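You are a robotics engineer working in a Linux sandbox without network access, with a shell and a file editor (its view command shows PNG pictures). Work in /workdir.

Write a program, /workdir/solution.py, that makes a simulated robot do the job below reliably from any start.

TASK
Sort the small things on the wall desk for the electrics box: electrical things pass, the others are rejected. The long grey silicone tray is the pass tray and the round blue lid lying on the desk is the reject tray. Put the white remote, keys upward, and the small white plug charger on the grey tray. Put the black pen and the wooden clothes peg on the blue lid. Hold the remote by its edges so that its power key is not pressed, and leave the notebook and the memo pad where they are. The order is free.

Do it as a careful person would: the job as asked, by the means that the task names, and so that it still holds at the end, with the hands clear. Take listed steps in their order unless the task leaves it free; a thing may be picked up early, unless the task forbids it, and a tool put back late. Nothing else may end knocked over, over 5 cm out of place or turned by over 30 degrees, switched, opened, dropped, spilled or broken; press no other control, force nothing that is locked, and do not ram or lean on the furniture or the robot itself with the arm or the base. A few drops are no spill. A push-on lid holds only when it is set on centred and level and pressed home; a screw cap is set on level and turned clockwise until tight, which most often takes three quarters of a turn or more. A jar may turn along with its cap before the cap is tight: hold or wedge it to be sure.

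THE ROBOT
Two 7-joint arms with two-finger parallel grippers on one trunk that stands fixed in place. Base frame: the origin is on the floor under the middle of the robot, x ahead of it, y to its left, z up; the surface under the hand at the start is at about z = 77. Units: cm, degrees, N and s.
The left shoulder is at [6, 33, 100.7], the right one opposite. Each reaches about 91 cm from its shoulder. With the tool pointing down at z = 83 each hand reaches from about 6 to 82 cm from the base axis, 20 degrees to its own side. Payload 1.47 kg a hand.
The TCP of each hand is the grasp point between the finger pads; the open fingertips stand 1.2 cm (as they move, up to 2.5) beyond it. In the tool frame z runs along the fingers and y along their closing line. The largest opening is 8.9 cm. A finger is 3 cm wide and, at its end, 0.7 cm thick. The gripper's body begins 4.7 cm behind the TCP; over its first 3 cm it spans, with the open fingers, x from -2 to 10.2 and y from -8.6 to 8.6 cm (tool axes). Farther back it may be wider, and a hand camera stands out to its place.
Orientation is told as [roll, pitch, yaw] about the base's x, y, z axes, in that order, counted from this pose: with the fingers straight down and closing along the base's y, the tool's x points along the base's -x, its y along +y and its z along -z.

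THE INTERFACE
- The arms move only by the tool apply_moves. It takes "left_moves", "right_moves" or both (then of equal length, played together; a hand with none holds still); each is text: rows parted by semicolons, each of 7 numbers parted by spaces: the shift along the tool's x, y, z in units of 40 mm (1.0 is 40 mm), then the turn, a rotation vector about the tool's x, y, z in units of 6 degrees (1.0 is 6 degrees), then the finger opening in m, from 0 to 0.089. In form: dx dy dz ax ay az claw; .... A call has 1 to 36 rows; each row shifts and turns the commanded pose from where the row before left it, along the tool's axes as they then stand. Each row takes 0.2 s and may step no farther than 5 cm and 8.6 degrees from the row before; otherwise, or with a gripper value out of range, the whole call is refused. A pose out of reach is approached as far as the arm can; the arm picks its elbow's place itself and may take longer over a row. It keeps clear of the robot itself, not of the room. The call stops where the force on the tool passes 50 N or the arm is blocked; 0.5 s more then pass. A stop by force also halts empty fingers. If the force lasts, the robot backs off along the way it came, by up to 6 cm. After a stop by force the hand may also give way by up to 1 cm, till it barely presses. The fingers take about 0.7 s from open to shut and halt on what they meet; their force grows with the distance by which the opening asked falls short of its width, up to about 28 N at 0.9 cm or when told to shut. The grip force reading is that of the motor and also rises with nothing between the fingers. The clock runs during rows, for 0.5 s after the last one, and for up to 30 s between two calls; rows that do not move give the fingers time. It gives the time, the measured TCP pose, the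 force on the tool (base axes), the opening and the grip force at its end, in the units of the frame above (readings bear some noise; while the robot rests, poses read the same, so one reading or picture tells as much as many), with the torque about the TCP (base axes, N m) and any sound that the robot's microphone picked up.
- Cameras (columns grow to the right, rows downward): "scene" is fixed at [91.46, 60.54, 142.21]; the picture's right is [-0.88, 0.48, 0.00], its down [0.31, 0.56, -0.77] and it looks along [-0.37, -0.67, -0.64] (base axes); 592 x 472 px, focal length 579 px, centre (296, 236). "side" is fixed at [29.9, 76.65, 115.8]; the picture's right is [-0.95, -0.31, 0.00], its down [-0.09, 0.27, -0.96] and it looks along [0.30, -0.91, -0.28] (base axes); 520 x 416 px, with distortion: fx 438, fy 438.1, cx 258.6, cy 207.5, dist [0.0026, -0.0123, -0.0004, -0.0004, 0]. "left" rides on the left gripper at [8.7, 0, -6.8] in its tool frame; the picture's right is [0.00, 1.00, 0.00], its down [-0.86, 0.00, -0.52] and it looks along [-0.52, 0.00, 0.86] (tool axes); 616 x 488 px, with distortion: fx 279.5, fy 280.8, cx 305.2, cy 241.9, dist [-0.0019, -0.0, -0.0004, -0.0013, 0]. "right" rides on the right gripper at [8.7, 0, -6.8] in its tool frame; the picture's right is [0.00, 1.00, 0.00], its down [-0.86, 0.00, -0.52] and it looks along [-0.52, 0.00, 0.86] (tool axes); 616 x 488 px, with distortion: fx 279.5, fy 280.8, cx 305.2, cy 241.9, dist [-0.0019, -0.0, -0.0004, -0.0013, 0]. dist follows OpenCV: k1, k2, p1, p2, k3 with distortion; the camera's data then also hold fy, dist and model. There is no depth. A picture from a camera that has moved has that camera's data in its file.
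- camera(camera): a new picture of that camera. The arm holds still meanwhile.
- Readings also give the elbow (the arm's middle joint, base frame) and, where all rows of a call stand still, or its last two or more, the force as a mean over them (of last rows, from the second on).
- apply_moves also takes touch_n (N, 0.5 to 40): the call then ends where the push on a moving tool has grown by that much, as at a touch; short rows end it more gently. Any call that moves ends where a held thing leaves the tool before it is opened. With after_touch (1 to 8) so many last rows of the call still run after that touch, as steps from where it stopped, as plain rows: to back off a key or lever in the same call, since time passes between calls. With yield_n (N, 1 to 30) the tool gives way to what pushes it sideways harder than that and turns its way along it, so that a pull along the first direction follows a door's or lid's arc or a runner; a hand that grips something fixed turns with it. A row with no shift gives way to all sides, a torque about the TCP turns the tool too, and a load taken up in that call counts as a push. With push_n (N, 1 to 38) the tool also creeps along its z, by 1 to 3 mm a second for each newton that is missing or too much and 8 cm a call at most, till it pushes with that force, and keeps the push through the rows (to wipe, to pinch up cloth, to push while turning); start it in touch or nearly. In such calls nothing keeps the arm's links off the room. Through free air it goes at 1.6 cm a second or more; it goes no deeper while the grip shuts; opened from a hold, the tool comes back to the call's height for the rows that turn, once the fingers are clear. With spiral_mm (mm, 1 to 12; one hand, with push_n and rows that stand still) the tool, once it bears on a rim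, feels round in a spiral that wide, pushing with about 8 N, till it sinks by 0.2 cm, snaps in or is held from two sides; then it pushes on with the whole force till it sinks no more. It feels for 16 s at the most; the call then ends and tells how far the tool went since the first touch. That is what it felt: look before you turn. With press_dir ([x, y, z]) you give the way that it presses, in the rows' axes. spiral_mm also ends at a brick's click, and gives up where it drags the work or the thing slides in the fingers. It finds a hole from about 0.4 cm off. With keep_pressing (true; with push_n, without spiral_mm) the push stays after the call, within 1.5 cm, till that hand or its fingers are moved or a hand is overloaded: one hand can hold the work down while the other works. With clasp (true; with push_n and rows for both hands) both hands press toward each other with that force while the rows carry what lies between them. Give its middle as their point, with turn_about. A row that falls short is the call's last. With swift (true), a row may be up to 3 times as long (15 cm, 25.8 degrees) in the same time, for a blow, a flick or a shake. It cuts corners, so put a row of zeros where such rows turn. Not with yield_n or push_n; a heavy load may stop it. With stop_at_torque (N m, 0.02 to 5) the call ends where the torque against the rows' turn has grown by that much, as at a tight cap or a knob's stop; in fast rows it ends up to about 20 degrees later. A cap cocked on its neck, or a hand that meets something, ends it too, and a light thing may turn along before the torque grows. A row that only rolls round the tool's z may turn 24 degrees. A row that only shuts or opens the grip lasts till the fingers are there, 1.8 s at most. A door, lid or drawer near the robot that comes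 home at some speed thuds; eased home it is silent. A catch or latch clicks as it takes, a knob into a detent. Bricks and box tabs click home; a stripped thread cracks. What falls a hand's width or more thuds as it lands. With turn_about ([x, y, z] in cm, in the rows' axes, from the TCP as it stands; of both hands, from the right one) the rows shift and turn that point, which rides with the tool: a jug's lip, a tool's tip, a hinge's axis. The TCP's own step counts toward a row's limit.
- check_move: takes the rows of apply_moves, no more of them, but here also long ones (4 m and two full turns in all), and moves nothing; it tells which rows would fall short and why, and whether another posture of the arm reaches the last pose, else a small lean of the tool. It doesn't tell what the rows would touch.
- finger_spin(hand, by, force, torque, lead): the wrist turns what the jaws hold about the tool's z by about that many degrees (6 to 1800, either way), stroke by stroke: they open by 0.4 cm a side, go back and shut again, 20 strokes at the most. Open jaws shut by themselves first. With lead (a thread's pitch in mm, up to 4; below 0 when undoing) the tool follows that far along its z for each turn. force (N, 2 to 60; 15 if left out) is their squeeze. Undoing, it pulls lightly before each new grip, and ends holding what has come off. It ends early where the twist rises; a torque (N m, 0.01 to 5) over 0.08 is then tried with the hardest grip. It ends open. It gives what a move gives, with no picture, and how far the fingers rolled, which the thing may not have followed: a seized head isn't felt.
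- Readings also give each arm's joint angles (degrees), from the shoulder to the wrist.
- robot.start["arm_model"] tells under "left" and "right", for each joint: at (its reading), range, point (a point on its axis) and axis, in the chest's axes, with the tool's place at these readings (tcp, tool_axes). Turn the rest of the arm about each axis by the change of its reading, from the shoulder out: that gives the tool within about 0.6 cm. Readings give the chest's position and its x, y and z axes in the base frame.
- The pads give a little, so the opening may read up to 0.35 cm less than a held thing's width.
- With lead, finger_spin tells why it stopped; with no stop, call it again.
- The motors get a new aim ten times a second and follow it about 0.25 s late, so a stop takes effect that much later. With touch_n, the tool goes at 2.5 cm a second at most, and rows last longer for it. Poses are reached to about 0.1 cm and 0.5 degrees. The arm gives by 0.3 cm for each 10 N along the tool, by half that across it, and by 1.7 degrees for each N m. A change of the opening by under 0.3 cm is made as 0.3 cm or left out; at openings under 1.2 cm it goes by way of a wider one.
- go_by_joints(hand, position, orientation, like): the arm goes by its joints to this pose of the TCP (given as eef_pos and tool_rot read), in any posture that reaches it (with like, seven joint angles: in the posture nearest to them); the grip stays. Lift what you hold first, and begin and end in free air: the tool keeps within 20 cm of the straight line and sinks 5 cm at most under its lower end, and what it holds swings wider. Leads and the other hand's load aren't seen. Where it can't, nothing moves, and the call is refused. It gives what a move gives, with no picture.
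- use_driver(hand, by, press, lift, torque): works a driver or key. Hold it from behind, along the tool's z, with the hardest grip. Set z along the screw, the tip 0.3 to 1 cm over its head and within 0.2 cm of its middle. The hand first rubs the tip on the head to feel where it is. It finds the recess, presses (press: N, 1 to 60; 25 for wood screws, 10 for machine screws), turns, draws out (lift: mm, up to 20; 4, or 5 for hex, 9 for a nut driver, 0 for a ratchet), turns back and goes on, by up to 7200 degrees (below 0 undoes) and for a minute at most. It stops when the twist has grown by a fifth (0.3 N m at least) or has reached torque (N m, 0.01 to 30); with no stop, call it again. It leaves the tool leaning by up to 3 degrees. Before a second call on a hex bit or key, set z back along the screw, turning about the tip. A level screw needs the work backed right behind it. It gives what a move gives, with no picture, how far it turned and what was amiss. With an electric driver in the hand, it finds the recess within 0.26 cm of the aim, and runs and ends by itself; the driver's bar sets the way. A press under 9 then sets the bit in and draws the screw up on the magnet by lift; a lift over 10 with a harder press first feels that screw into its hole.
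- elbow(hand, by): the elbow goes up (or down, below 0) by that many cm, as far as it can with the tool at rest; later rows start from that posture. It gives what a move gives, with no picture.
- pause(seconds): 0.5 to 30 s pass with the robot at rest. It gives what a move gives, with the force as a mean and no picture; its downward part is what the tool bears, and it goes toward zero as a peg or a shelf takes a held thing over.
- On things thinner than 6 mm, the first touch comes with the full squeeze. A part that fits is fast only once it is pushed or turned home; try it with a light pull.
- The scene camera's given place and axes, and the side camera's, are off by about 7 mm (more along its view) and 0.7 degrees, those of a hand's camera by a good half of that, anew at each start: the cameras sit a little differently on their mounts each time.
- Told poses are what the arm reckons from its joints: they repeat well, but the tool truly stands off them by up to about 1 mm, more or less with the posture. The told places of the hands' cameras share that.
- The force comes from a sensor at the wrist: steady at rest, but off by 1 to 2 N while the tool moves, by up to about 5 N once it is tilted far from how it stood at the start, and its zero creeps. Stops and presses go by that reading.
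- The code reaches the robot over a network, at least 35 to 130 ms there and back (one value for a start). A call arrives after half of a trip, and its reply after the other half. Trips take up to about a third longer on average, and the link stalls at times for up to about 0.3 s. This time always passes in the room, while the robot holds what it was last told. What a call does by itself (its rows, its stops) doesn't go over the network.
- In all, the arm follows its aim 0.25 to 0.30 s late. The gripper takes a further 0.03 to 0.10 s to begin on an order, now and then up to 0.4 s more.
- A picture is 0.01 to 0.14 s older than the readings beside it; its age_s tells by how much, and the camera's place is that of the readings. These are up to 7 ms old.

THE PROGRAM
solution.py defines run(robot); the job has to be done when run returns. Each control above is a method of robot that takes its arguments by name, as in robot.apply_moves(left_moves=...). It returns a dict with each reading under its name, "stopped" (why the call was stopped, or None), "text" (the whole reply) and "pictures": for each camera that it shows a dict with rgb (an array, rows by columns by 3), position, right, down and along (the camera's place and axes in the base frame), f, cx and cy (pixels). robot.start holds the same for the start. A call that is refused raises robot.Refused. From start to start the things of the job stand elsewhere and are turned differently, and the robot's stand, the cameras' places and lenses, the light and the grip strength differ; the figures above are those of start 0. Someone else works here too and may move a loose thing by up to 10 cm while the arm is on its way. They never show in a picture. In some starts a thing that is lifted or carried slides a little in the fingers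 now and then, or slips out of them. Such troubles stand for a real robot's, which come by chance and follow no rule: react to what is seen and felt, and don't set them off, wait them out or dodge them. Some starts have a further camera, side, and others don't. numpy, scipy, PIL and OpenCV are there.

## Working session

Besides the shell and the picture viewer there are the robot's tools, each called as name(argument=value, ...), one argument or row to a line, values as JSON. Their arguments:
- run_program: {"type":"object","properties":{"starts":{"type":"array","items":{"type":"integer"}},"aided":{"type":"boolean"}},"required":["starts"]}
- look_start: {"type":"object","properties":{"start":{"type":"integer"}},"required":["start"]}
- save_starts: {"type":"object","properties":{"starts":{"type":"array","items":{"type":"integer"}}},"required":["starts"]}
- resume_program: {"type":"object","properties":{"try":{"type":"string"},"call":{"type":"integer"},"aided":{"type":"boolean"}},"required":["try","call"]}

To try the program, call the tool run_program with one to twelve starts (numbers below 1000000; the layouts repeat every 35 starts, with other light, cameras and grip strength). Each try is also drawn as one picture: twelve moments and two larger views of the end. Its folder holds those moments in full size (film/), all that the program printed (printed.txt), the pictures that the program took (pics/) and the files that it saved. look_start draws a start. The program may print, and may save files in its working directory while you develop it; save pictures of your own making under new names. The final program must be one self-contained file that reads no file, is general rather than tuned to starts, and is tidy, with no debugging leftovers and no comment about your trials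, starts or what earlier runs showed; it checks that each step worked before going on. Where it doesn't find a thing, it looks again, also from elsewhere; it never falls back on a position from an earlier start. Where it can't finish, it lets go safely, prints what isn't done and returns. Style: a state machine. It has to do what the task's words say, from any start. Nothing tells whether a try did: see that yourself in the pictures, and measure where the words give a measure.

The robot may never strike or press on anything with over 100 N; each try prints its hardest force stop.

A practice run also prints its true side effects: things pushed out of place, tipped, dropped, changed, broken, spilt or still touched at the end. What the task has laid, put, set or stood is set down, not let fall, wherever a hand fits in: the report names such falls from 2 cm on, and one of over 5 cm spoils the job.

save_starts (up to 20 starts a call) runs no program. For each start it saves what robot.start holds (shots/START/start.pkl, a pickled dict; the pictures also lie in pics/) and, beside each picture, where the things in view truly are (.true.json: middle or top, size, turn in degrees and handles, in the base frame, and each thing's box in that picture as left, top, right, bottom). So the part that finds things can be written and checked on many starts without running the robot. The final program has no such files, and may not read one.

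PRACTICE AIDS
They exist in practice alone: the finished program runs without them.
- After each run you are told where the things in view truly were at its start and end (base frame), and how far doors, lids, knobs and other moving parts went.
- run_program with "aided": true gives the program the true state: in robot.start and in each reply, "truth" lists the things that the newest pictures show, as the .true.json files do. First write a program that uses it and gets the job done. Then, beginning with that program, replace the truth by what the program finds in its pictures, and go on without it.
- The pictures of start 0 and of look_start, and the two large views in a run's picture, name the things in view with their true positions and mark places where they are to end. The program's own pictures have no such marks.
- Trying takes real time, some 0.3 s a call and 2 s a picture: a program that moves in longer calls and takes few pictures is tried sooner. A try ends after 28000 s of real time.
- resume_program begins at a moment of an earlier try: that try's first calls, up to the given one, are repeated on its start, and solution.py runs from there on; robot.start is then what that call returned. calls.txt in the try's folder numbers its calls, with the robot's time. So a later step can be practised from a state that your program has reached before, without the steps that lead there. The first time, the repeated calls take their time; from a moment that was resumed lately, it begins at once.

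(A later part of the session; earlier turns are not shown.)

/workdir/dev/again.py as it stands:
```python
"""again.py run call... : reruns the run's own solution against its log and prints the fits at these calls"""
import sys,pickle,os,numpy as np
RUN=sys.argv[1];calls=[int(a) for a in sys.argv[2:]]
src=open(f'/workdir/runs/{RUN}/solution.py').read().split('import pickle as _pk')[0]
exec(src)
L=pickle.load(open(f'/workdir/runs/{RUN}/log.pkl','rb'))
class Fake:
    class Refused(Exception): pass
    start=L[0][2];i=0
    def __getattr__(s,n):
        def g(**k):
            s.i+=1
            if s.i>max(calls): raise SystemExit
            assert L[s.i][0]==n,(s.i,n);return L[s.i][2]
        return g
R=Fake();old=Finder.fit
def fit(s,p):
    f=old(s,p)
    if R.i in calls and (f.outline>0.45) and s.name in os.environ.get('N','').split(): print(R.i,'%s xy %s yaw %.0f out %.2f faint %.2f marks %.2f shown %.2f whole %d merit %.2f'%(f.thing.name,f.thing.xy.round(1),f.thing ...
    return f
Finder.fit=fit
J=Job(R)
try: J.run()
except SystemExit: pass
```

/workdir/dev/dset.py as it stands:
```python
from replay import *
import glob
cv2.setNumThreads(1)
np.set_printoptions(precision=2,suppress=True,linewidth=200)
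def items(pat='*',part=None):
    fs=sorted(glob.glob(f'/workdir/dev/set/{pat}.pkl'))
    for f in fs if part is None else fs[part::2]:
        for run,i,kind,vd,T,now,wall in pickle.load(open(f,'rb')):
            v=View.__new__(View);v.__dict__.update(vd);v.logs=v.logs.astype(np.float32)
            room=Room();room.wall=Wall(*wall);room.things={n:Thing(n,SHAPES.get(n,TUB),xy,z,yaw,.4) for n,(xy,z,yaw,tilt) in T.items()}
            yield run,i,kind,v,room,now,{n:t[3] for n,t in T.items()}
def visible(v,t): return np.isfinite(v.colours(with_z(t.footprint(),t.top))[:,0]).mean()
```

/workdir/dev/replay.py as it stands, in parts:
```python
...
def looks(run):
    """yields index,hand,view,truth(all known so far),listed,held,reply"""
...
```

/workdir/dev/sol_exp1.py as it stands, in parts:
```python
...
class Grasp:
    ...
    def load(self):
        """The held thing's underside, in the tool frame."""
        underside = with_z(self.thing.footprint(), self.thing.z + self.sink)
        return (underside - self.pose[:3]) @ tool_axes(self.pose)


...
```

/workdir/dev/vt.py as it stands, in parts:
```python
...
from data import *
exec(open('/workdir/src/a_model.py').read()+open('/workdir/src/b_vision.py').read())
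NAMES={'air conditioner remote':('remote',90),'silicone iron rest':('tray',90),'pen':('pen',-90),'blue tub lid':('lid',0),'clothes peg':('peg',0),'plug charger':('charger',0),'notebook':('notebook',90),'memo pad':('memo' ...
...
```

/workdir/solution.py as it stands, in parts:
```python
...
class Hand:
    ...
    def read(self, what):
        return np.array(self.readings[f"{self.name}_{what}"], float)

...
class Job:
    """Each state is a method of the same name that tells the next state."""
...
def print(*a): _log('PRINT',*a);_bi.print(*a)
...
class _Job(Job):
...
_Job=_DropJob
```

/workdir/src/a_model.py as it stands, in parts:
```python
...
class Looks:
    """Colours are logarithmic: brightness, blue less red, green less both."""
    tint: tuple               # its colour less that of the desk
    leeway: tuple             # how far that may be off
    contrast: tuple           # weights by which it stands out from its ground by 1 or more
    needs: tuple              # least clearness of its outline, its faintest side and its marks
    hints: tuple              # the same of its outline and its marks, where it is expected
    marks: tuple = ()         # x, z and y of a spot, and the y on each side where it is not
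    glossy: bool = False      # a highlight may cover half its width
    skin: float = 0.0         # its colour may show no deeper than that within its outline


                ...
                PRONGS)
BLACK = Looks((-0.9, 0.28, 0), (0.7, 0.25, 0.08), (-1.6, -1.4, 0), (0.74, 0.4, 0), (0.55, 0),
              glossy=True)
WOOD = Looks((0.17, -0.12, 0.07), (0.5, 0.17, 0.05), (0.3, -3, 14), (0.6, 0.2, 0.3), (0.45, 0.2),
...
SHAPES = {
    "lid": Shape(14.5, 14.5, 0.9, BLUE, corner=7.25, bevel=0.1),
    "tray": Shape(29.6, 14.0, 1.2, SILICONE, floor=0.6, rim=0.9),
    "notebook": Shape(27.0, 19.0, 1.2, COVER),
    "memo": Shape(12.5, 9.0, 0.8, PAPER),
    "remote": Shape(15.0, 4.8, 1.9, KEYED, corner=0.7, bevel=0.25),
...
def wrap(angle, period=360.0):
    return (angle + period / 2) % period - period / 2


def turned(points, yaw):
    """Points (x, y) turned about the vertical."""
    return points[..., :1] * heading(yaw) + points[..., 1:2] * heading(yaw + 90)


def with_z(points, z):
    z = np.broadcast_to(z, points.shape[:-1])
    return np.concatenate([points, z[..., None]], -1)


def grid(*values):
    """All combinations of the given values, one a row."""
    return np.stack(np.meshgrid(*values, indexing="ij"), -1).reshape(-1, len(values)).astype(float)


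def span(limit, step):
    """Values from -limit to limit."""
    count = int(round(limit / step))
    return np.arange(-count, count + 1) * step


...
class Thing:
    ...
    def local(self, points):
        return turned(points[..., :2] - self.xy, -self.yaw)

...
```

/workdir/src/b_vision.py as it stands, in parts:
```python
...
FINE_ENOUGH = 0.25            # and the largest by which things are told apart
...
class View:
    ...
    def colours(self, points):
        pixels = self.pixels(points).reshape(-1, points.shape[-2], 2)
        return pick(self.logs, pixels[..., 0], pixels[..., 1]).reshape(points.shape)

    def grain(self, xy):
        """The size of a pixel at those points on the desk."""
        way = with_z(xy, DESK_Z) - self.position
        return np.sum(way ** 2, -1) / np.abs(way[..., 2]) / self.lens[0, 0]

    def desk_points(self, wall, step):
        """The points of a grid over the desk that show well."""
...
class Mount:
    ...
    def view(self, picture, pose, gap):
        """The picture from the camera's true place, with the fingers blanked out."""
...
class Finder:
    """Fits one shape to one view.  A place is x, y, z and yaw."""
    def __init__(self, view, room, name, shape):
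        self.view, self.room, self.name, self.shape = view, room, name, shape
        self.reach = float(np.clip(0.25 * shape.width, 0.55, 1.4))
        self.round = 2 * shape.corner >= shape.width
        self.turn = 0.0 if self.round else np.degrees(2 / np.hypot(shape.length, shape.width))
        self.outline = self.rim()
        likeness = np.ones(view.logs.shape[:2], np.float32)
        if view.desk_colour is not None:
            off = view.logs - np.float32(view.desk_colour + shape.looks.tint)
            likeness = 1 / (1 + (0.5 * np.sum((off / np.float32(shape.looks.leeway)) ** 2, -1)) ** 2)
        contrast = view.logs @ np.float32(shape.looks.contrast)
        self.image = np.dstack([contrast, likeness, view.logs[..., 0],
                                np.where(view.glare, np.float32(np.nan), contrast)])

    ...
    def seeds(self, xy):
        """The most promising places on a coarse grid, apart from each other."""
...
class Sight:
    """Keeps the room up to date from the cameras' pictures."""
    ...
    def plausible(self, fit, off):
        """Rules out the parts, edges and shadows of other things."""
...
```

View /workdir/dev/m.png

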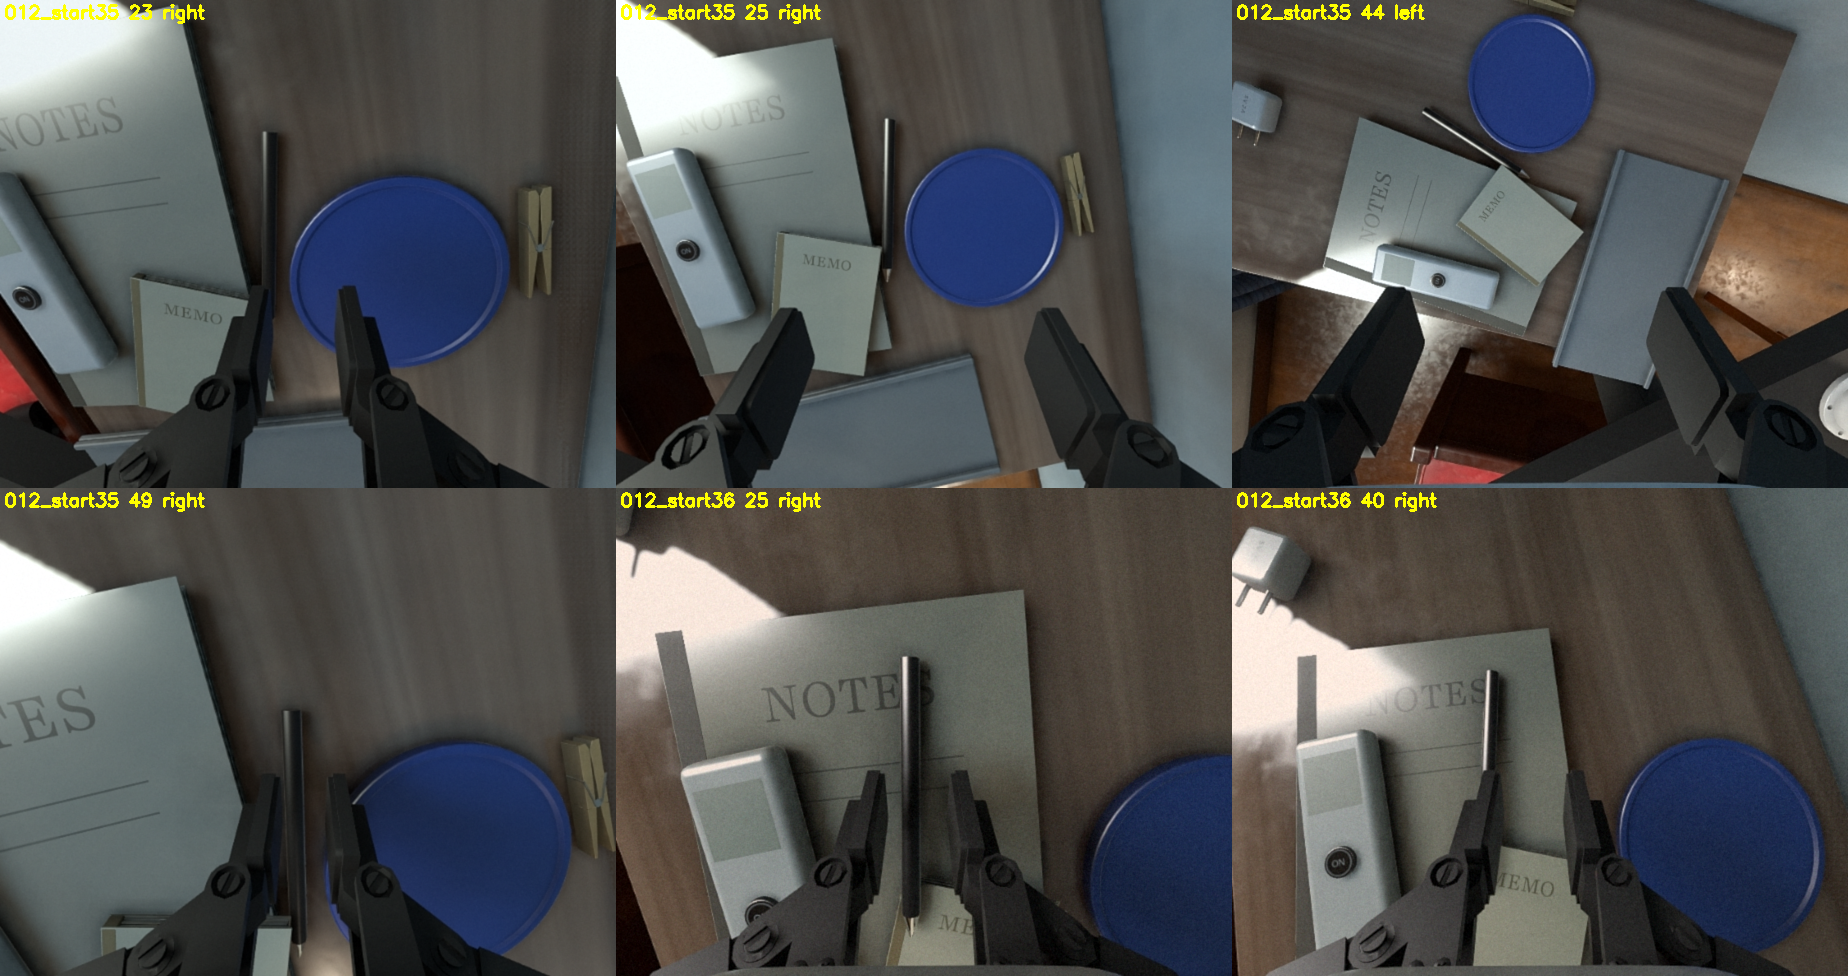

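```bash
cd /workdir/dev && sed -i "s/^src=.*/src=open(f'\/workdir\/runs\/{RUN}\/solution.py').read()/" again.py && python - <<'E'
import re
s=open('again.py').read()
s=s.replace("exec(src)\n","import os;os.chdir('/tmp');exec(src)\n").replace("R=Fake();old","R=Fake();R.truth={};R.log=[0];old").replace("J=Job(R)","J=_Job(R)")
open('again.py','w').write(s)
E
N=pen python again.py 012_start35 23 25 27 31 42 44 49 | grep -v Trouble; python - <<'E'
import pickle
L=pickle.load(open('/workdir/runs/012_start38/log.pkl','rb'))
for i in (0,21,36,66):
    for t in L[i][2].get('truth',[]) or []:
        if t['name']=='pen': print(i,t)
E
cat mkset.py gs.py gsr.py pg.py; ls set | wc -l; du -sh set
```

```text
23 pen xy [60.1  8.8] yaw 45 out 0.77 faint 0.45 marks 0.00 shown 1.00 whole 1 merit 1.10 True
23 pen xy [72.4  3.7] yaw 36 out 0.56 faint 0.30 marks 0.00 shown 1.00 whole 1 merit 0.85 False
23 pen xy [61.5 10.7] yaw 45 out 0.67 faint 0.44 marks 0.00 shown 0.72 whole 0 merit 0.95 False
23 pen xy [69.4 -1.8] yaw 28 out 0.78 faint 0.73 marks 0.00 shown 0.62 whole 0 merit 1.13 False
23 pen xy [58.  -0.7] yaw 94 out 0.68 faint 0.13 marks 0.00 shown 0.69 whole 1 merit 0.86 False
23 pen xy [56.9  5.6] yaw 45 out 0.72 faint 0.69 marks 0.00 shown 0.69 whole 0 merit 1.06 False
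23 pen xy [56.9  5.6] yaw 45 out 0.72 faint 0.69 marks 0.00 shown 0.69 whole 0 merit 1.06 False
23 pen xy [65.3 13.7] yaw 39 out 0.66 faint 0.56 marks 0.00 shown 0.53 whole 0 merit 0.93 False
23 pen xy [62.1 11.4] yaw 45 out 0.69 faint 0.49 marks 0.00 shown 0.66 whole 0 merit 0.97 False
23 pen xy [65.5 15.2] yaw 53 out 0.79 faint 0.75 marks 0.00 shown 0.44 whole 0 merit 1.11 False
25 pen xy [59.8  8.8] yaw 45 out 0.75 faint 0.43 marks 0.00 shown 1.00 whole 1 merit 1.08 True
25 pen xy [59.5  9. ] yaw 45 out 0.75 faint 0.49 marks 0.00 shown 1.00 whole 1 merit 1.09 True
25 pen xy [57.3  6.9] yaw 45 out 0.67 faint 0.50 marks 0.00 shown 0.69 whole 0 merit 0.96 False
25 pen xy [69.2 -1.8] yaw 26 out 0.69 faint 0.60 marks 0.00 shown 1.00 whole 1 merit 1.07 False
25 pen xy [62.7 12.4] yaw 49 out 0.61 faint 0.57 marks 0.00 shown 0.69 whole 0 merit 0.92 False
25 pen xy [54.8  3.9] yaw 44 out 0.73 faint 0.60 marks 0.00 shown 0.50 whole 0 merit 1.01 False
25 pen xy [69.6  1.4] yaw 42 out 0.50 faint 0.35 marks 0.00 shown 1.00 whole 1 merit 0.81 False
25 pen xy [59.5  9. ] yaw 45 out 0.75 faint 0.49 marks 0.00 shown 1.00 whole 1 merit 1.09 True
25 pen xy [55.3  4.9] yaw 41 out 0.68 faint 0.59 marks 0.00 shown 0.56 whole 0 merit 0.97 False
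25 pen xy [61.6 11.3] yaw 46 out 0.57 faint 0.42 marks 0.00 shown 0.75 whole 0 merit 0.84 False
27 pen xy [59.4  8.6] yaw 45 out 0.66 faint 0.39 marks 0.00 shown 1.00 whole 1 merit 0.97 False
27 pen xy [69.3 -1.7] yaw 27 out 0.65 faint 0.47 marks 0.00 shown 1.00 whole 1 merit 0.99 False
27 pen xy [58.1 -5.8] yaw 21 out 0.56 faint 0.18 marks 0.00 shown 1.00 whole 1 merit 0.82 False
27 pen xy [ 29.3 -12.4] yaw 85 out 0.57 faint -0.06 marks 0.00 shown 0.47 whole 0 merit 0.65 False
27 pen xy [59.4  8.6] yaw 45 out 0.66 faint 0.39 marks 0.00 shown 1.00 whole 1 merit 0.98 False
27 pen xy [57.   6.2] yaw 50 out 0.49 faint 0.23 marks 0.00 shown 1.00 whole 1 merit 0.76 False
27 pen xy [70.1  1.8] yaw 40 out 0.54 faint 0.27 marks 0.00 shown 1.00 whole 1 merit 0.82 False
27 pen xy [57.   6.2] yaw 50 out 0.49 faint 0.24 marks 0.00 shown 1.00 whole 1 merit 0.76 False
31 pen xy [59.3  8.6] yaw 45 out 0.63 faint 0.42 marks 0.00 shown 1.00 whole 1 merit 0.95 False
31 pen xy [77.2 40.6] yaw 50 out 0.61 faint 0.22 marks 0.00 shown 0.56 whole 0 merit 0.79 False
31 pen xy [75.5 39.1] yaw 50 out 0.58 faint 0.14 marks 0.00 shown 0.62 whole 0 merit 0.75 False
31 pen xy [62.4  3.7] yaw 119 out 0.49 faint 0.16 marks 0.00 shown 1.00 whole 1 merit 0.74 False
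31 pen xy [63.9 -7.8] yaw 77 out 0.68 faint 0.44 marks 0.00 shown 0.50 whole 0 merit 0.91 False
31 pen xy [59.9  9.1] yaw 45 out 0.63 faint 0.31 marks 0.00 shown 1.00 whole 1 merit 0.92 False
31 pen xy [52.1 13.8] yaw 148 out 0.52 faint 0.23 marks 0.00 shown 0.62 whole 0 merit 0.71 False
31 pen xy [61.5 -9.5] yaw 65 out 0.62 faint 0.19 marks 0.00 shown 0.44 whole 0 merit 0.76 False
31 pen xy [69.3 -1.7] yaw 28 out 0.64 faint 0.52 marks 0.00 shown 1.00 whole 1 merit 0.99 False
31 pen xy [64.6 -5.8] yaw 65 out 0.50 faint 0.39 marks 0.00 shown 0.62 whole 0 merit 0.74 False
42 pen xy [69.6 -1.5] yaw 27 out 0.70 faint 0.67 marks 0.00 shown 1.00 whole 1 merit 1.10 False
42 pen xy [71.2  2.4] yaw 39 out 0.51 faint 0.32 marks 0.00 shown 1.00 whole 1 merit 0.80 False
42 pen xy [72.7  3.7] yaw 39 out 0.52 faint 0.08 marks 0.00 shown 1.00 whole 1 merit 0.74 False
42 pen xy [68.4  0.2] yaw 44 out 0.65 faint 0.54 marks 0.00 shown 1.00 whole 1 merit 1.01 False
42 pen xy [62.  11.5] yaw 50 out 0.67 faint 0.56 marks 0.00 shown 0.50 whole 0 merit 0.94 False
42 pen xy [59.3  8.1] yaw 45 out 0.69 faint 0.49 marks 0.00 shown 0.69 whole 0 merit 0.97 False
42 pen xy [58.9  8.3] yaw 45 out 0.69 faint 0.50 marks 0.00 shown 0.69 whole 0 merit 0.97 False
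42 pen xy [61.3 10. ] yaw 41 out 0.65 faint 0.48 marks 0.00 shown 0.56 whole 0 merit 0.90 False
42 pen xy [62.3 10.7] yaw 171 out 0.62 faint 0.30 marks 0.00 shown 0.53 whole 0 merit 0.82 False
42 pen xy [73.9  2.6] yaw 60 out 0.47 faint 0.13 marks 0.00 shown 1.00 whole 1 merit 0.70 False
44 pen xy [69.7 -1.5] yaw 27 out 0.77 faint 0.59 marks 0.00 shown 1.00 whole 1 merit 1.15 True
44 pen xy [70.3  1.7] yaw 42 out 0.61 faint 0.40 marks 0.00 shown 1.00 whole 1 merit 0.94 False
44 pen xy [59.8  8.8] yaw 46 out 0.64 faint 0.42 marks 0.00 shown 1.00 whole 1 merit 0.96 False
44 pen xy [68.7  0.3] yaw 43 out 0.60 faint 0.43 marks 0.00 shown 1.00 whole 1 merit 0.93 False
44 pen xy [66.3 -3.2] yaw 23 out 0.50 faint 0.32 marks 0.00 shown 1.00 whole 1 merit 0.80 False
44 pen xy [59.1 -5.8] yaw 22 out 0.56 faint 0.24 marks 0.00 shown 1.00 whole 1 merit 0.83 False
44 pen xy [72.1  3. ] yaw 44 out 0.49 faint 0.40 marks 0.00 shown 1.00 whole 1 merit 0.81 False
44 pen xy [68.  -2.2] yaw 23 out 0.45 faint 0.24 marks 0.00 shown 1.00 whole 1 merit 0.73 False
44 pen xy [66.3 -3.2] yaw 23 out 0.50 faint 0.32 marks 0.00 shown 1.00 whole 1 merit 0.80 False
44 pen xy [59.4  9. ] yaw 46 out 0.61 faint 0.36 marks 0.00 shown 1.00 whole 1 merit 0.92 False
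49 pen xy [69.5 -1.6] yaw 26 out 0.50 faint 0.32 marks 0.00 shown 0.75 whole 0 merit 0.74 False
49 pen xy [74.1 -2.6] yaw 125 out 0.50 faint 0.27 marks 0.00 shown 0.91 whole 1 merit 0.77 False
49 pen xy [70.3 -2.7] yaw 40 out 0.73 faint 0.81 marks 0.00 shown 0.38 whole 0 merit 1.04 False
49 pen xy [72.7  3.6] yaw 39 out 0.62 faint 0.59 marks 0.00 shown 0.56 whole 0 merit 0.91 False
49 pen xy [71.9 -4. ] yaw 64 out 0.62 faint 0.75 marks 0.00 shown 0.38 whole 0 merit 0.92 False
49 pen xy [71.7 -1.1] yaw 73 out 0.60 faint 0.37 marks 0.00 shown 0.47 whole 0 merit 0.81 False
49 pen xy [69.8 -2.7] yaw 75 out 0.57 faint 0.69 marks 0.00 shown 0.38 whole 0 merit 0.85 False
49 pen xy [71.6 -5. ] yaw 74 out 0.71 faint 0.72 marks 0.00 shown 0.31 whole 0 merit 0.99 False
0 {'name': 'pen', 'centre': [64.8, 10.9, 78.7], 'size': [1.0, 14.0, 1.0], 'yaw': -55.0, 'tilt': 0, 'foot_top_z': [78.2, 79.1]}
21 {'name': 'pen', 'centre': [68.3, -4.9, 78.4], 'size': [1.0, 14.0, 1.0], 'yaw': 46.0, 'tilt': 90, 'foot_top_z': [77.9, 78.9]}
36 {'name': 'pen', 'centre': [70.5, -9.9, 78.4], 'size': [1.0, 14.0, 1.0], 'yaw': -153.0, 'tilt': 90, 'foot_top_z': [77.9, 78.9]}
66 {'name': 'pen', 'centre': [70.5, -9.9, 78.4], 'size': [1.0, 14.0, 1.0], 'yaw': -105.0, 'tilt': 90, 'foot_top_z': [77.9, 78.9]}
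# caches the looks of logged runs: picture views with the true room
from replay import *
import glob,re,os
cv2.setNumThreads(1)
os.makedirs('set',exist_ok=True)
for d in sorted(glob.glob('/workdir/runs/'+sys.argv[2]))[int(sys.argv[1])::2]:
    run=d.split('/')[-1];st=None;kind={};cur=None;out=[]
    if os.path.exists(f'set/{run}.pkl') or not os.path.exists(d+'/log.pkl'): continue
    if os.path.exists(d+'/dbg.txt'):
      for l in open(d+'/dbg.txt'):
        if re.match(r'[A-Z]+$',l): st=l.strip()
        if l.startswith('  plan'): cur=l.split()[1]
        if l.startswith('  look') and l.split()[1].isdigit(): kind[int(l.split()[1])]=(st,cur)
    for i,h,v,T,now,held,rep,room,sight in setup(run):
        if held or not now: continue
        vd=dict(v.__dict__);vd['logs']=vd['logs'].astype(np.float16)
        out.append((run,i,kind.get(i,(None,None)),vd,{n:(t.xy,t.z,t.yaw,t.error) for n,t in T.items()},list(now),(room.wall.yaw,room.wall.offset)))
    pickle.dump(out,open(f'set/{run}.pkl','wb'))
# global searches on the cached set; saves all fits
from dset import *
part=int(sys.argv[1]);name=sys.argv[2];out=[]
for run,i,kind,v,room,now,tilt in items(sys.argv[3] if len(sys.argv)>3 else '*',part):
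    if name not in room.things: continue
    t=room.things[name];sight=Sight(room)
    for k,shape in enumerate([SHAPES[name]]+TUMBLED.get(name,[])):
        f=Finder(v,room,name,shape);xy=v.desk_points(room.wall,1.3*f.reach);done=[]
        for fit in sorted([f.fit(p) for p in f.seeds(xy[v.grain(xy)<FINE_ENOUGH])],key=lambda f:-f.merit):
            if fit.whole and fit.shown>.7 and all(np.linalg.norm(fit.thing.xy-o)>1.5 for o in done):
                done.append(fit.thing.xy);e=t.local(fit.thing.xy)
                cls='TRUE' if np.linalg.norm(e)<1.5 else 'PART' if abs(e[1])<1 and abs(e[0])<t.shape.length*.7 and abs(wrap(fit.thing.yaw-t.yaw,180))<12 else 'FALSE'
                out.append((cls,run,i,k,fit.outline,fit.faintest,fit.marks,fit.merit,sight.plausible(replace(fit,outline=0.),99),v.grain(fit.thing.xy),*fit.thing.xy,fit.thing.yaw,fit.thing.z,tilt[name],name in now and visible(v,t)>.9))
pickle.dump(out,open(f'gs_{name}{part}.pkl','wb'))
import pickle,sys,numpy as np
np.set_printoptions(precision=2,suppress=True,linewidth=200)
name=sys.argv[1];R=sum((pickle.load(open(f'/workdir/dev/gs_{name}{p}.pkl','rb')) for p in(0,1)),[])
for k in sorted({r[3] for r in R}):
  for cls in('TRUE','PART','FALSE'):
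    for pl in(True,False):
        S=[r for r in R if r[0]==cls and r[8]==pl and r[3]==k]
        if not S: continue
        A=np.array([r[4:8] for r in S])
        print('shape',k,cls,'free' if pl else 'beside',len(S),'p5',np.percentile(A,5,0),'med',np.median(A,0),'p99',np.percentile(A,99,0),'max',A.max(0))
        if cls=='FALSE':
            for r in sorted(S,key=lambda r:-r[7])[:int(sys.argv[2]) if pl else 3]: print('     ',r[1],r[2],np.array(r[4:8]),np.array(r[9:]))
from dset import *
name=sys.argv[1];rng=np.random.default_rng(0)
data=[(run,i,kind,v,room,tilt) for run,i,kind,v,room,now,tilt in items() if name in now and visible(v,room.things[name])>.9 and v.grain(room.things[name].xy)<FINE_ENOUGH and (tilt[name]<8 or name=='pen')]
print(len(data))
def evaluate(label,shape,F=Finder,verbose=False):
    A=[];B=[];rng=np.random.default_rng(0)
    for run,i,kind,v,room,tilt in data:
        t=room.things[name];f=F(v,room,name,shape)
        fit=f.fit(np.array([*(t.xy+rng.normal(0,.25,2)),t.z,t.yaw+rng.normal(0,2)]));e=t.local(fit.thing.xy)
        A.append((fit.outline,fit.faintest,fit.marks,fit.merit,abs(e[0]),abs(e[1]),abs(wrap(fit.thing.yaw-t.yaw,180)),fit.convinces(True),fit.convinces(False),v.grain(t.xy),t.z))
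        if verbose and (not fit.convinces(False) or abs(e[1])>.6): print(run,i,kind,show(fit,t),'grain %.2f z %.1f'%(v.grain(t.xy),t.z))
        for _ in range(2):
            xy=t.xy+rng.uniform(3,8)*heading(rng.uniform(0,360))
            fit=f.fit(np.array([*xy,room.support(name,xy),t.yaw+rng.normal(0,8)]))
            if np.linalg.norm(fit.thing.xy-t.xy)>1.5 and fit.shown>.55: B.append((fit.outline,fit.faintest,fit.marks,fit.convinces(True)))
    A=np.array(A,float);B=np.array(B,float)
    print(label,'true p3',np.percentile(A[:,:4],3,axis=0),'p15',np.percentile(A[:,:4],15,axis=0),'med',np.median(A[:,:4],0),'err p95',np.percentile(A[:,4:7],95,axis=0),'ok',A[:,7:9].mean(0),'| moved p95',np.percentile(B[:,:3],95,axis=0),'acc %.3f'%B[:,3].mean())
    return A,B
if __name__=='__main__': evaluate('base',SHAPES[name],verbose=True)
27
866M	set
```

```bash
cd /workdir/dev && sed -n 25,49p replay.py; df -h /workdir | tail -1; (python mkset.py 0 '01[12]*' & python mkset.py 1 '01[12]*'; wait); ls set | wc -l; free -g | head -2
```

```text
def show(f,t=None):
    s='%s xy %s yaw %.0f out %.2f faint %.2f marks %.2f shown %.2f whole %d merit %.2f'%(f.thing.name,f.thing.xy.round(1),f.thing.yaw,f.outline,f.faintest,f.marks,f.shown,f.whole,f.merit)
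    if t: s+=' err (%.1f %.1f %.0f)'%(*t.local(f.thing.xy),wrap(f.thing.yaw-t.yaw,180))
    return s
def setup(run):
    room=Room();sight=Sight(room);first=[]
    for i,h,v,T,now,held,rep in looks(run):
        if i==0:
            first.append((h.name,v))
            if len(first)==2:
                sight.orient([v for _,v in first],[View(p) for c,p in rep['pictures'].items() if c not in HANDS])
                for c,v in first: sight.take_bearings(c,v)
            continue
        room.things.update({n:replace(t,error=.4) for n,t in T.items()})
        sight.take_bearings(h.name,v);v.desk_colour=sight.desk_colour(h.name)
        yield i,h,v,T,now,held,rep,room,sight
if __name__=='__main__':
    run,name=sys.argv[1:3];calls=[int(a) for a in sys.argv[3:]];prev={}
    for i,h,v,T,now,held,rep,room,sight in setup(run):
        if i in calls:
            f=Finder(v,room,name,SHAPES[name]);k=prev.get(name,T[name])
            print(i,'at known:',show(f.fit(np.array([*k.xy,k.z,k.yaw])),T[name]))
            xy=v.desk_points(room.wall,1.3*f.reach)
            for fit in sorted([f.fit(p) for p in f.seeds(xy[v.grain(xy)<FINE_ENOUGH])],key=lambda f:-f.merit)[:4]: print('   ',show(fit,T[name]),fit.convinces(False))
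        prev=T
/dev/vda        252G  3.9G   78G   5% /
39
               total        used        free      shared  buff/cache   available
Mem:               3           0           2           0           1           3
```

```bash
cd /workdir/dev && cat > pp.py <<'E'
from dset import *
rows=[]
for run,i,kind,v,room,now,tilt in items('01[02]*'):
    t=room.things.get('pen')
    if 'pen' not in now or visible(v,t)<.85 or v.grain(t.xy)>.2 or 60<tilt['pen']<120: continue
    if t.z>77.3 and (i%7): continue
    P=with_z(t.xy+turned(grid(span(1.5,.15),span(4,.5))[:,::-1],t.yaw),t.z+.6).reshape(21,-1,3)
    c=np.nanmean(v.colours(P),1)-v.desk_colour
    print(run[4:],i,'z %.1f'%t.z,'g %.2f'%v.grain(t.xy),'\n  b',' '.join('%4.1f'%x for x in c[:,0]),'\n  c',' '.join('%4.1f'%x for x in c[:,1]))
E
python pp.py 2>/dev/null | head -120
```

```text
start10 7 z 78.2 g 0.13 
  b  0.2  0.2  0.3  0.2  0.2  0.2  0.1 -0.0 -0.1 -0.3 -0.7 -1.0 -1.0 -0.7 -0.5 -0.3 -0.1  0.1  0.2  0.3  0.4 
  c  0.2  0.2  0.2  0.2  0.2  0.2  0.2  0.2  0.3  0.3  0.3  0.3  0.3  0.3  0.2  0.2  0.2  0.2  0.2  0.2  0.2
start11 7 z 78.2 g 0.07 
  b  0.2  0.2  0.2  0.2  0.1  0.1  0.0 -0.3 -0.6 -0.7 -0.9 -1.0 -0.9 -0.6 -0.6 -0.4 -0.1  0.1  0.3  0.3  0.4 
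  c  0.2  0.2  0.2  0.2  0.2  0.2  0.2  0.3  0.3  0.3  0.3  0.3  0.3  0.3  0.2  0.2  0.2  0.3  0.3  0.3  0.3
start11 70 z 77.9 g 0.12 
  b -0.6 -0.5 -0.5 -0.5 -0.5 -0.5 -0.3  0.1  0.4  0.4  0.1 -0.5 -0.8 -0.9 -0.9 -1.0 -0.9 -0.8 -0.7 -0.6 -0.5 
  c  1.2  1.2  1.2  1.2  1.2  1.1  0.9  0.6  0.4  0.3  0.3  0.4  0.5  0.6  0.9  1.1  1.3  1.3  1.3  1.3  1.3
start12 21 z 77.9 g 0.07 
  b -0.3 -0.3 -0.3 -0.4 -0.4 -0.4 -0.4 -0.5 -0.5 -0.6 -1.0 -1.2 -1.2 -0.9 -1.3 -1.4 -1.2 -1.0 -0.8 -0.6 -0.5 
  c  1.3  1.3  1.3  1.3  1.3  1.3  1.2  0.8  0.3  0.2  0.3  0.4  0.5  0.6  1.0  1.2  1.2  1.3  1.3  1.4  1.4
start13 21 z 77.9 g 0.07 
  b -0.3 -0.3 -0.3 -0.3 -0.4 -0.4 -0.4 -0.4 -0.2 -0.1 -0.5 -1.1 -1.3 -1.2 -1.1 -1.2 -1.1 -1.0 -0.9 -0.8 -0.7 
  c  1.1  1.1  1.1  1.1  1.1  1.1  1.0  0.8  0.4  0.2  0.2  0.3  0.4  0.5  0.8  1.0  1.1  1.2  1.2  1.2  1.2
start13 49 z 77.9 g 0.08 
  b -0.7 -0.7 -0.7 -0.7 -0.7 -0.7 -0.7 -0.2  0.0 -0.6 -1.1 -1.2 -1.0 -1.0 -1.1 -1.0 -0.9 -0.8 -0.7 -0.7 -0.6 
  c  1.2  1.2  1.2  1.2  1.2  1.2  0.8  0.3  0.3  0.3  0.4  0.4  0.6  0.9  1.2  1.2  1.2  1.2  1.2  1.3  1.3
start13 84 z 77.9 g 0.12 
  b -0.4 -0.4 -0.4 -0.4 -0.4 -0.4 -0.4 -0.2  0.3  0.4 -0.0 -0.6 -0.9 -0.9 -0.9 -0.9 -0.8 -0.7 -0.5 -0.4 -0.4 
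  c  1.2  1.2  1.2  1.2  1.2  1.1  1.0  0.7  0.4  0.3  0.3  0.4  0.5  0.7  1.0  1.2  1.2  1.2  1.2  1.3  1.3
start7 21 z 77.9 g 0.07 
  b -0.2 -0.2 -0.2 -0.3 -0.3 -0.3 -0.3 -0.4 -0.4 -0.4 -0.8 -1.0 -1.2 -0.9 -1.2 -1.2 -1.0 -0.9 -0.7 -0.5 -0.4 
  c  1.2  1.2  1.2  1.1  1.1  1.1  1.1  0.7  0.3  0.3  0.3  0.3  0.5  0.6  1.0  1.1  1.2  1.2  1.2  1.3  1.3
start8 7 z 78.2 g 0.13 
  b  0.1  0.1  0.2  0.2  0.2  0.2  0.2  0.1  0.1 -0.1 -0.2 -0.4 -0.8 -1.1 -0.9 -0.6 -0.4 -0.3 -0.1  0.1  0.3 
  c  0.2  0.2  0.2  0.3  0.3  0.3  0.3  0.3  0.3  0.3  0.3  0.3  0.3  0.3  0.3  0.3  0.3  0.3  0.3  0.3  0.3
start9 7 z 78.2 g 0.13 
  b  0.2  0.2  0.2  0.2  0.1  0.1  0.1  0.1  0.1  0.1 -0.2 -0.6 -0.8 -0.6 -0.4 -0.2 -0.1  0.1  0.2  0.3  0.3 
  c  0.2  0.3  0.3  0.3  0.3  0.3  0.3  0.3  0.2  0.2  0.2  0.2  0.2  0.2  0.2  0.2  0.2  0.2  0.3  0.3  0.3
start9 21 z 77.9 g 0.07 
  b -0.2 -0.2 -0.2 -0.2 -0.3 -0.3 -0.3  0.2  0.8  0.6 -0.4 -0.8 -0.9 -0.8 -1.2 -1.2 -1.0 -0.8 -0.6 -0.5 -0.5 
  c  0.8  0.8  0.8  0.8  0.8  0.8  0.7  0.3  0.2  0.2  0.2  0.1  0.2  0.4  0.8  1.0  1.1  1.2  1.2  1.2  1.2
start9 70 z 77.9 g 0.07 
  b -0.2 -0.2 -0.2 -0.3 -0.3 -0.2  0.2  0.8  0.5 -0.5 -0.9 -1.0 -0.8 -1.2 -1.2 -1.0 -0.7 -0.6 -0.5 -0.4 -0.4 
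  c  0.9  0.9  0.9  0.9  0.9  0.7  0.3  0.2  0.2  0.2  0.2  0.3  0.4  0.7  1.0  1.1  1.2  1.2  1.2  1.2  1.2
start18 7 z 78.2 g 0.15 
  b  0.1  0.1  0.1  0.2  0.1  0.1  0.1 -0.0 -0.2 -0.5 -0.7 -0.8 -0.9 -0.8 -0.6 -0.4 -0.2 -0.1  0.1  0.2  0.3 
  c  0.2  0.2  0.3  0.3  0.3  0.3  0.2  0.3  0.3  0.3  0.3  0.3  0.3  0.3  0.3  0.3  0.3  0.3  0.3  0.3  0.3
start19 23 z 77.0 g 0.10 
  b -0.3 -0.4 -0.7 -0.9 -1.0 -1.1 -1.1 -1.1 -1.2 -1.2 -0.8 -0.4 -0.4 -0.7 -0.8 -0.7 -0.7 -0.7 -0.8 -0.8 -0.8 
  c  0.5  0.3  0.2  0.0 -0.1 -0.1  0.1  0.2  0.4  0.4  0.3  0.3  0.2  0.1  0.0 -0.0 -0.0 -0.0 -0.0 -0.0  0.0
start19 25 z 77.0 g 0.15 
  b -0.3 -0.4 -0.6 -0.7 -0.8 -0.8 -0.9 -0.9 -1.0 -0.8 -0.3  0.1  0.2 -0.1 -0.3 -0.5 -0.5 -0.5 -0.5 -0.5 -0.4 
  c  0.6  0.4  0.3  0.2  0.1  0.1  0.1  0.2  0.3  0.3  0.3  0.3  0.2  0.2  0.1  0.1  0.0  0.0  0.0  0.0  0.0
start19 36 z 77.0 g 0.09 
  b  0.0 -0.2 -0.4 -0.6 -0.8 -0.9 -0.8 -0.9 -1.0 -0.8 -0.3  0.1 -0.1 -0.5 -0.6 -0.4 -0.3 -0.4 -0.4 -0.5 -0.4 
  c  0.5  0.3  0.2  0.1  0.0  0.1  0.2  0.4  0.5  0.4  0.3  0.3  0.2  0.1  0.0  0.0  0.0  0.0  0.0  0.0  0.1
start19 42 z 77.0 g 0.14 
  b  0.0 -0.1 -0.3 -0.5 -0.6 -0.6 -0.6 -0.7 -0.8 -0.4  0.2  0.5  0.3  0.0 -0.1 -0.1 -0.1 -0.2 -0.2 -0.2 -0.1 
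  c  0.5  0.4  0.3  0.1  0.1  0.1  0.2  0.3  0.4  0.4  0.3  0.3  0.3  0.2  0.1  0.1  0.0  0.0  0.0  0.1  0.1
start19 45 z 77.0 g 0.07 
  b -0.4 -0.3 -0.5 -0.7 -0.8 -1.0 -1.0 -0.8 -1.0 -1.2 -1.0 -0.6 -0.4 -0.7 -0.8 -0.4 -0.2 -0.2 -0.4 -0.7 -0.9 
  c  0.1  0.4  0.3  0.1 -0.0 -0.1 -0.0  0.2  0.5  0.4  0.3  0.3  0.3  0.2  0.1  0.0  0.0  0.0  0.0  0.0  0.0
start19 47 z 77.0 g 0.07 
  b -0.5 -0.4 -0.7 -0.9 -1.0 -1.1 -1.2 -0.8 -1.1 -1.2 -1.1 -0.9 -0.8 -0.9 -1.0 -0.8 -0.8 -0.8 -0.7 -0.7  nan 
  c  0.7  0.4  0.2  0.0 -0.1 -0.1 -0.0  0.3  0.4  0.4  0.3  0.3  0.2  0.1  0.0  0.0  0.0  0.1  0.2  0.3  nan
start19 77 z 77.9 g 0.09 
  b -0.5 -0.6 -0.8 -0.9 -1.0 -1.2 -1.1 -1.0 -1.1 -1.0 -0.6  0.4  0.6 -0.0 -0.2 -0.2 -0.2 -0.2 -0.1 -0.1 -0.1 
  c  1.3  1.3  1.3  1.3  1.2  1.2  0.9  0.6  0.5  0.4  0.4  0.3  0.3  0.6  1.0  1.0  1.0  1.0  1.0  1.0  1.0
start35 7 z 78.2 g 0.13 
  b  0.1  0.2  0.1  0.1  0.1  0.1  0.0  0.0  0.1 -0.1 -0.5 -0.8 -0.7 -0.5 -0.3 -0.1  0.0  0.2  0.3  0.3  0.4 
  c  0.3  0.3  0.3  0.3  0.3  0.3  0.3  0.2  0.2  0.1  0.2  0.2  0.2  0.2  0.2  0.2  0.2  0.2  0.3  0.3  0.3
start36 21 z 78.2 g 0.08 
  b  0.2  0.2  0.2  0.2  0.2  0.2  0.1  0.1  0.3 -0.1 -0.8 -1.1 -1.1 -0.7 -0.8 -0.6 -0.5 -0.3 -0.2 -0.1  0.1 
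  c  0.2  0.2  0.2  0.2  0.2  0.2  0.2  0.2  0.2  0.2  0.2  0.3  0.2  0.2  0.1  0.1  0.1  0.1  0.2  0.2  0.2
start36 42 z 78.2 g 0.09 
  b  0.2  0.2  0.2  0.2  0.2  0.1  0.1  0.3  0.6  0.1 -0.7 -1.1 -1.0 -0.7 -0.6 -0.5 -0.4 -0.3 -0.2 -0.1 -0.0 
  c  0.2  0.2  0.2  0.2  0.2  0.2  0.2  0.2  0.2  0.2  0.2  0.2  0.2  0.1  0.1  0.0  0.0  0.1  0.1  0.1  0.2
start37 21 z 78.2 g 0.07 
  b  0.3  0.3  0.3  0.2  0.2  0.2 -0.0 -0.5 -0.5 -0.7 -0.9 -1.0 -0.6 -0.6 -0.6 -0.3 -0.0  0.2  0.3  0.3  0.4 
  c  0.2  0.2  0.2  0.2  0.2  0.2  0.2  0.3  0.3  0.3  0.3  0.3  0.3  0.2  0.2  0.2  0.2  0.2  0.2  0.2  0.2
```

```bash
cd /workdir && python - <<'E'
p='src/a_model.py';s=open(p).read()
s=s.replace('''    glossy: bool = False      # a highlight may cover half its width
''','''    glossy: bool = False      # a highlight may cover half its width
    hue: float = 0.0          # weight by which it stands out from bluer and redder grounds alike
''')
s=s.replace('''BLACK = Looks((-0.9, 0.28, 0), (0.7, 0.25, 0.08), (-1.6, -1.4, 0), (0.74, 0.4, 0), (0.55, 0),
              glossy=True)''','''BLACK = Looks((-0.9, 0.28, 0), (0.7, 0.25, 0.08), (-1.6, 0, 0), (0.74, 0.4, 0), (0.55, 0),
              glossy=True, hue=4.0)''')
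open(p,'w').write(s)
p='src/b_vision.py';s=open(p).read()
s=s.replace('''        likeness = np.ones(view.logs.shape[:2], np.float32)
        if view.desk_colour is not None:
            off = view.logs - np.float32(view.desk_colour + shape.looks.tint)
            likeness = 1 / (1 + (0.5 * np.sum((off / np.float32(shape.looks.leeway)) ** 2, -1)) ** 2)
        contrast = view.logs @ np.float32(shape.looks.contrast)
''','''        looks, off = shape.looks, np.zeros_like(view.logs)
        if view.desk_colour is not None:
            off = view.logs - np.float32(view.desk_colour + looks.tint)
        likeness = 1 / (1 + (0.5 * np.sum((off / np.float32(looks.leeway)) ** 2, -1)) ** 2)
        contrast = view.logs @ np.float32(looks.contrast) - looks.hue * np.abs(off[..., 1])
''')
open(p,'w').write(s)
E
cat > dev/pen2.py <<'E'
# pen looks variants: true fits by ground, and best false fits of global searches
from dset import *
part=int(sys.argv[1]);name='pen'
V=eval(open('/workdir/dev/pen_variants.txt').read())
out=[];n=0
for run,i,kind,v,room,now,tilt in items('*',part):
    if name not in room.things: continue
    t=room.things[name];sight=Sight(room);n+=1
    vis=name in now and visible(v,t)>.9 and v.grain(t.xy)<FINE_ENOUGH
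    for k,kw in V.items():
        shape=replace(SHAPES[name],looks=replace(BLACK,**kw));f=Finder(v,room,name,shape)
        if vis and not 60<tilt[name]<120:
            fit=f.fit(np.array([*t.xy,t.z,t.yaw]));e=t.local(fit.thing.xy)
            out.append((k,'TRUE',run,i,fit.outline,fit.faintest,fit.merit,abs(e[0]),abs(e[1]),abs(wrap(fit.thing.yaw-t.yaw,180)),t.z,fit.shown,0,0))
        if n%4==0:
            xy=v.desk_points(room.wall,1.3*f.reach);best={}
            for fit in [f.fit(p) for p in f.seeds(xy[v.grain(xy)<FINE_ENOUGH])]:
                if fit.whole and fit.shown>.7 and np.linalg.norm(fit.thing.xy-t.xy)>7:
                    c='FREE' if sight.plausible(replace(fit,outline=0.),99) else 'BESIDE'
                    if c not in best or fit.merit>best[c].merit: best[c]=fit
            for c,fit in best.items(): out.append((k,c,run,i,fit.outline,fit.faintest,fit.merit,0,0,0,fit.thing.z,fit.shown,*fit.thing.xy))
pickle.dump(out,open(f'/workdir/dev/pen2_{part}.pkl','wb'))
E
cat > dev/pen2r.py <<'E'
import pickle,sys,numpy as np
np.set_printoptions(precision=2,suppress=True,linewidth=200)
R=sum((pickle.load(open(f'/workdir/dev/pen2_{p}.pkl','rb')) for p in(0,1)),[])
for k in dict.fromkeys(r[0] for r in R):
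    print(k)
    for lab,lo,hi in(('desk',76,77.3),('lid',77.3,78.05),('book',78.05,80)):
        A=np.array([r[4:10] for r in R if r[:2]==(k,'TRUE') and lo<r[10]<hi and r[11]>.7])
        print('   true',lab,len(A),'p5',np.percentile(A[:,:3],5,0),'p25',np.percentile(A[:,:3],25,0),'med',np.median(A[:,:3],0),'err p90',np.percentile(A[:,3:],90,0))
    for c in('FREE','BESIDE'):
        S=[r for r in R if r[:2]==(k,c)];A=np.array([r[4:7] for r in S])
        print('   false',c,len(A),'p90',np.percentile(A,90,0),'p98',np.percentile(A,98,0),'max',A.max(0))
        for r in sorted(S,key=lambda r:-r[6])[:int(sys.argv[1])]: print('        ',r[2:4],np.array(r[4:7]),np.array(r[10:]))
E
cat > dev/pen_variants.txt <<'E'
{'old':dict(contrast=(-1.6,-1.4,0),hue=0.),'h3':dict(hue=3.),'h5':dict(hue=5.),'h5 b1.2':dict(hue=5.,contrast=(-1.2,0,0))}
E
cd dev; time (python pen2.py 0 2>/tmp/e0 & python pen2.py 1 2>/tmp/e1; wait); tail -3 /tmp/e0; python pen2r.py 0
```

```text
old
   true desk 5 p5 [0.56 0.41 0.88] p25 [0.64 0.55 1.01] med [0.65 0.59 1.02] err p90 [1.05 0.53 5.61]
   true lid 99 p5 [0.75 0.5  1.11] p25 [0.81 0.66 1.18] med [0.84 0.73 1.25] err p90 [0.41 0.52 0.94]
   true book 137 p5 [0.83 0.67 1.22] p25 [0.87 0.78 1.31] med [0.89 0.83 1.34] err p90 [0.28 0.69 1.62]
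   false FREE 84 p90 [0.62 0.43 0.9 ] p98 [0.66 0.49 0.94] max [0.68 0.5  0.97]
   false BESIDE 104 p90 [0.71 0.53 1.07] p98 [0.79 0.59 1.12] max [0.81 0.64 1.14]
h3
   true desk 5 p5 [0.6  0.31 0.89] p25 [0.64 0.42 0.96] med [0.84 0.65 1.24] err p90 [0.93 0.48 5.1 ]
   true lid 99 p5 [0.87 0.68 1.27] p25 [0.91 0.81 1.35] med [0.93 0.86 1.38] err p90 [0.44 0.4  1.11]
   true book 138 p5 [0.86 0.74 1.28] p25 [0.9  0.83 1.34] med [0.91 0.86 1.37] err p90 [0.33 0.68 1.67]
   false FREE 97 p90 [0.71 0.39 1.  ] p98 [0.75 0.53 1.05] max [0.76 0.58 1.08]
   false BESIDE 105 p90 [0.8  0.56 1.16] p98 [0.83 0.66 1.2 ] max [0.9  0.72 1.24]
h5
   true desk 5 p5 [0.65 0.44 0.99] p25 [0.66 0.47 0.99] med [0.87 0.71 1.28] err p90 [0.97 0.31 4.2 ]
   true lid 100 p5 [0.89 0.69 1.29] p25 [0.92 0.83 1.37] med [0.95 0.89 1.42] err p90 [0.42 0.36 1.14]
   true book 138 p5 [0.86 0.74 1.28] p25 [0.9  0.84 1.35] med [0.92 0.87 1.38] err p90 [0.32 0.68 1.55]
   false FREE 97 p90 [0.72 0.45 1.03] p98 [0.78 0.58 1.1 ] max [0.79 0.62 1.11]
   false BESIDE 103 p90 [0.82 0.62 1.2 ] p98 [0.86 0.75 1.27] max [0.91 0.78 1.28]
h5 b1.2
   true desk 5 p5 [0.68 0.49 1.03] p25 [0.75 0.58 1.12] med [0.84 0.68 1.24] err p90 [1.   0.39 4.63]
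   true lid 100 p5 [0.86 0.61 1.24] p25 [0.9  0.74 1.32] med [0.94 0.85 1.39] err p90 [0.47 0.32 1.23]
   true book 138 p5 [0.78 0.6  1.15] p25 [0.82 0.73 1.24] med [0.85 0.78 1.29] err p90 [0.33 0.69 1.55]
   false FREE 91 p90 [0.7  0.41 1.  ] p98 [0.77 0.51 1.06] max [0.78 0.6  1.11]
   false BESIDE 83 p90 [0.79 0.61 1.16] p98 [0.83 0.71 1.23] max [0.89 0.74 1.25]
real	4m16.524s
user	8m17.937s
sys	0m9.705s
```

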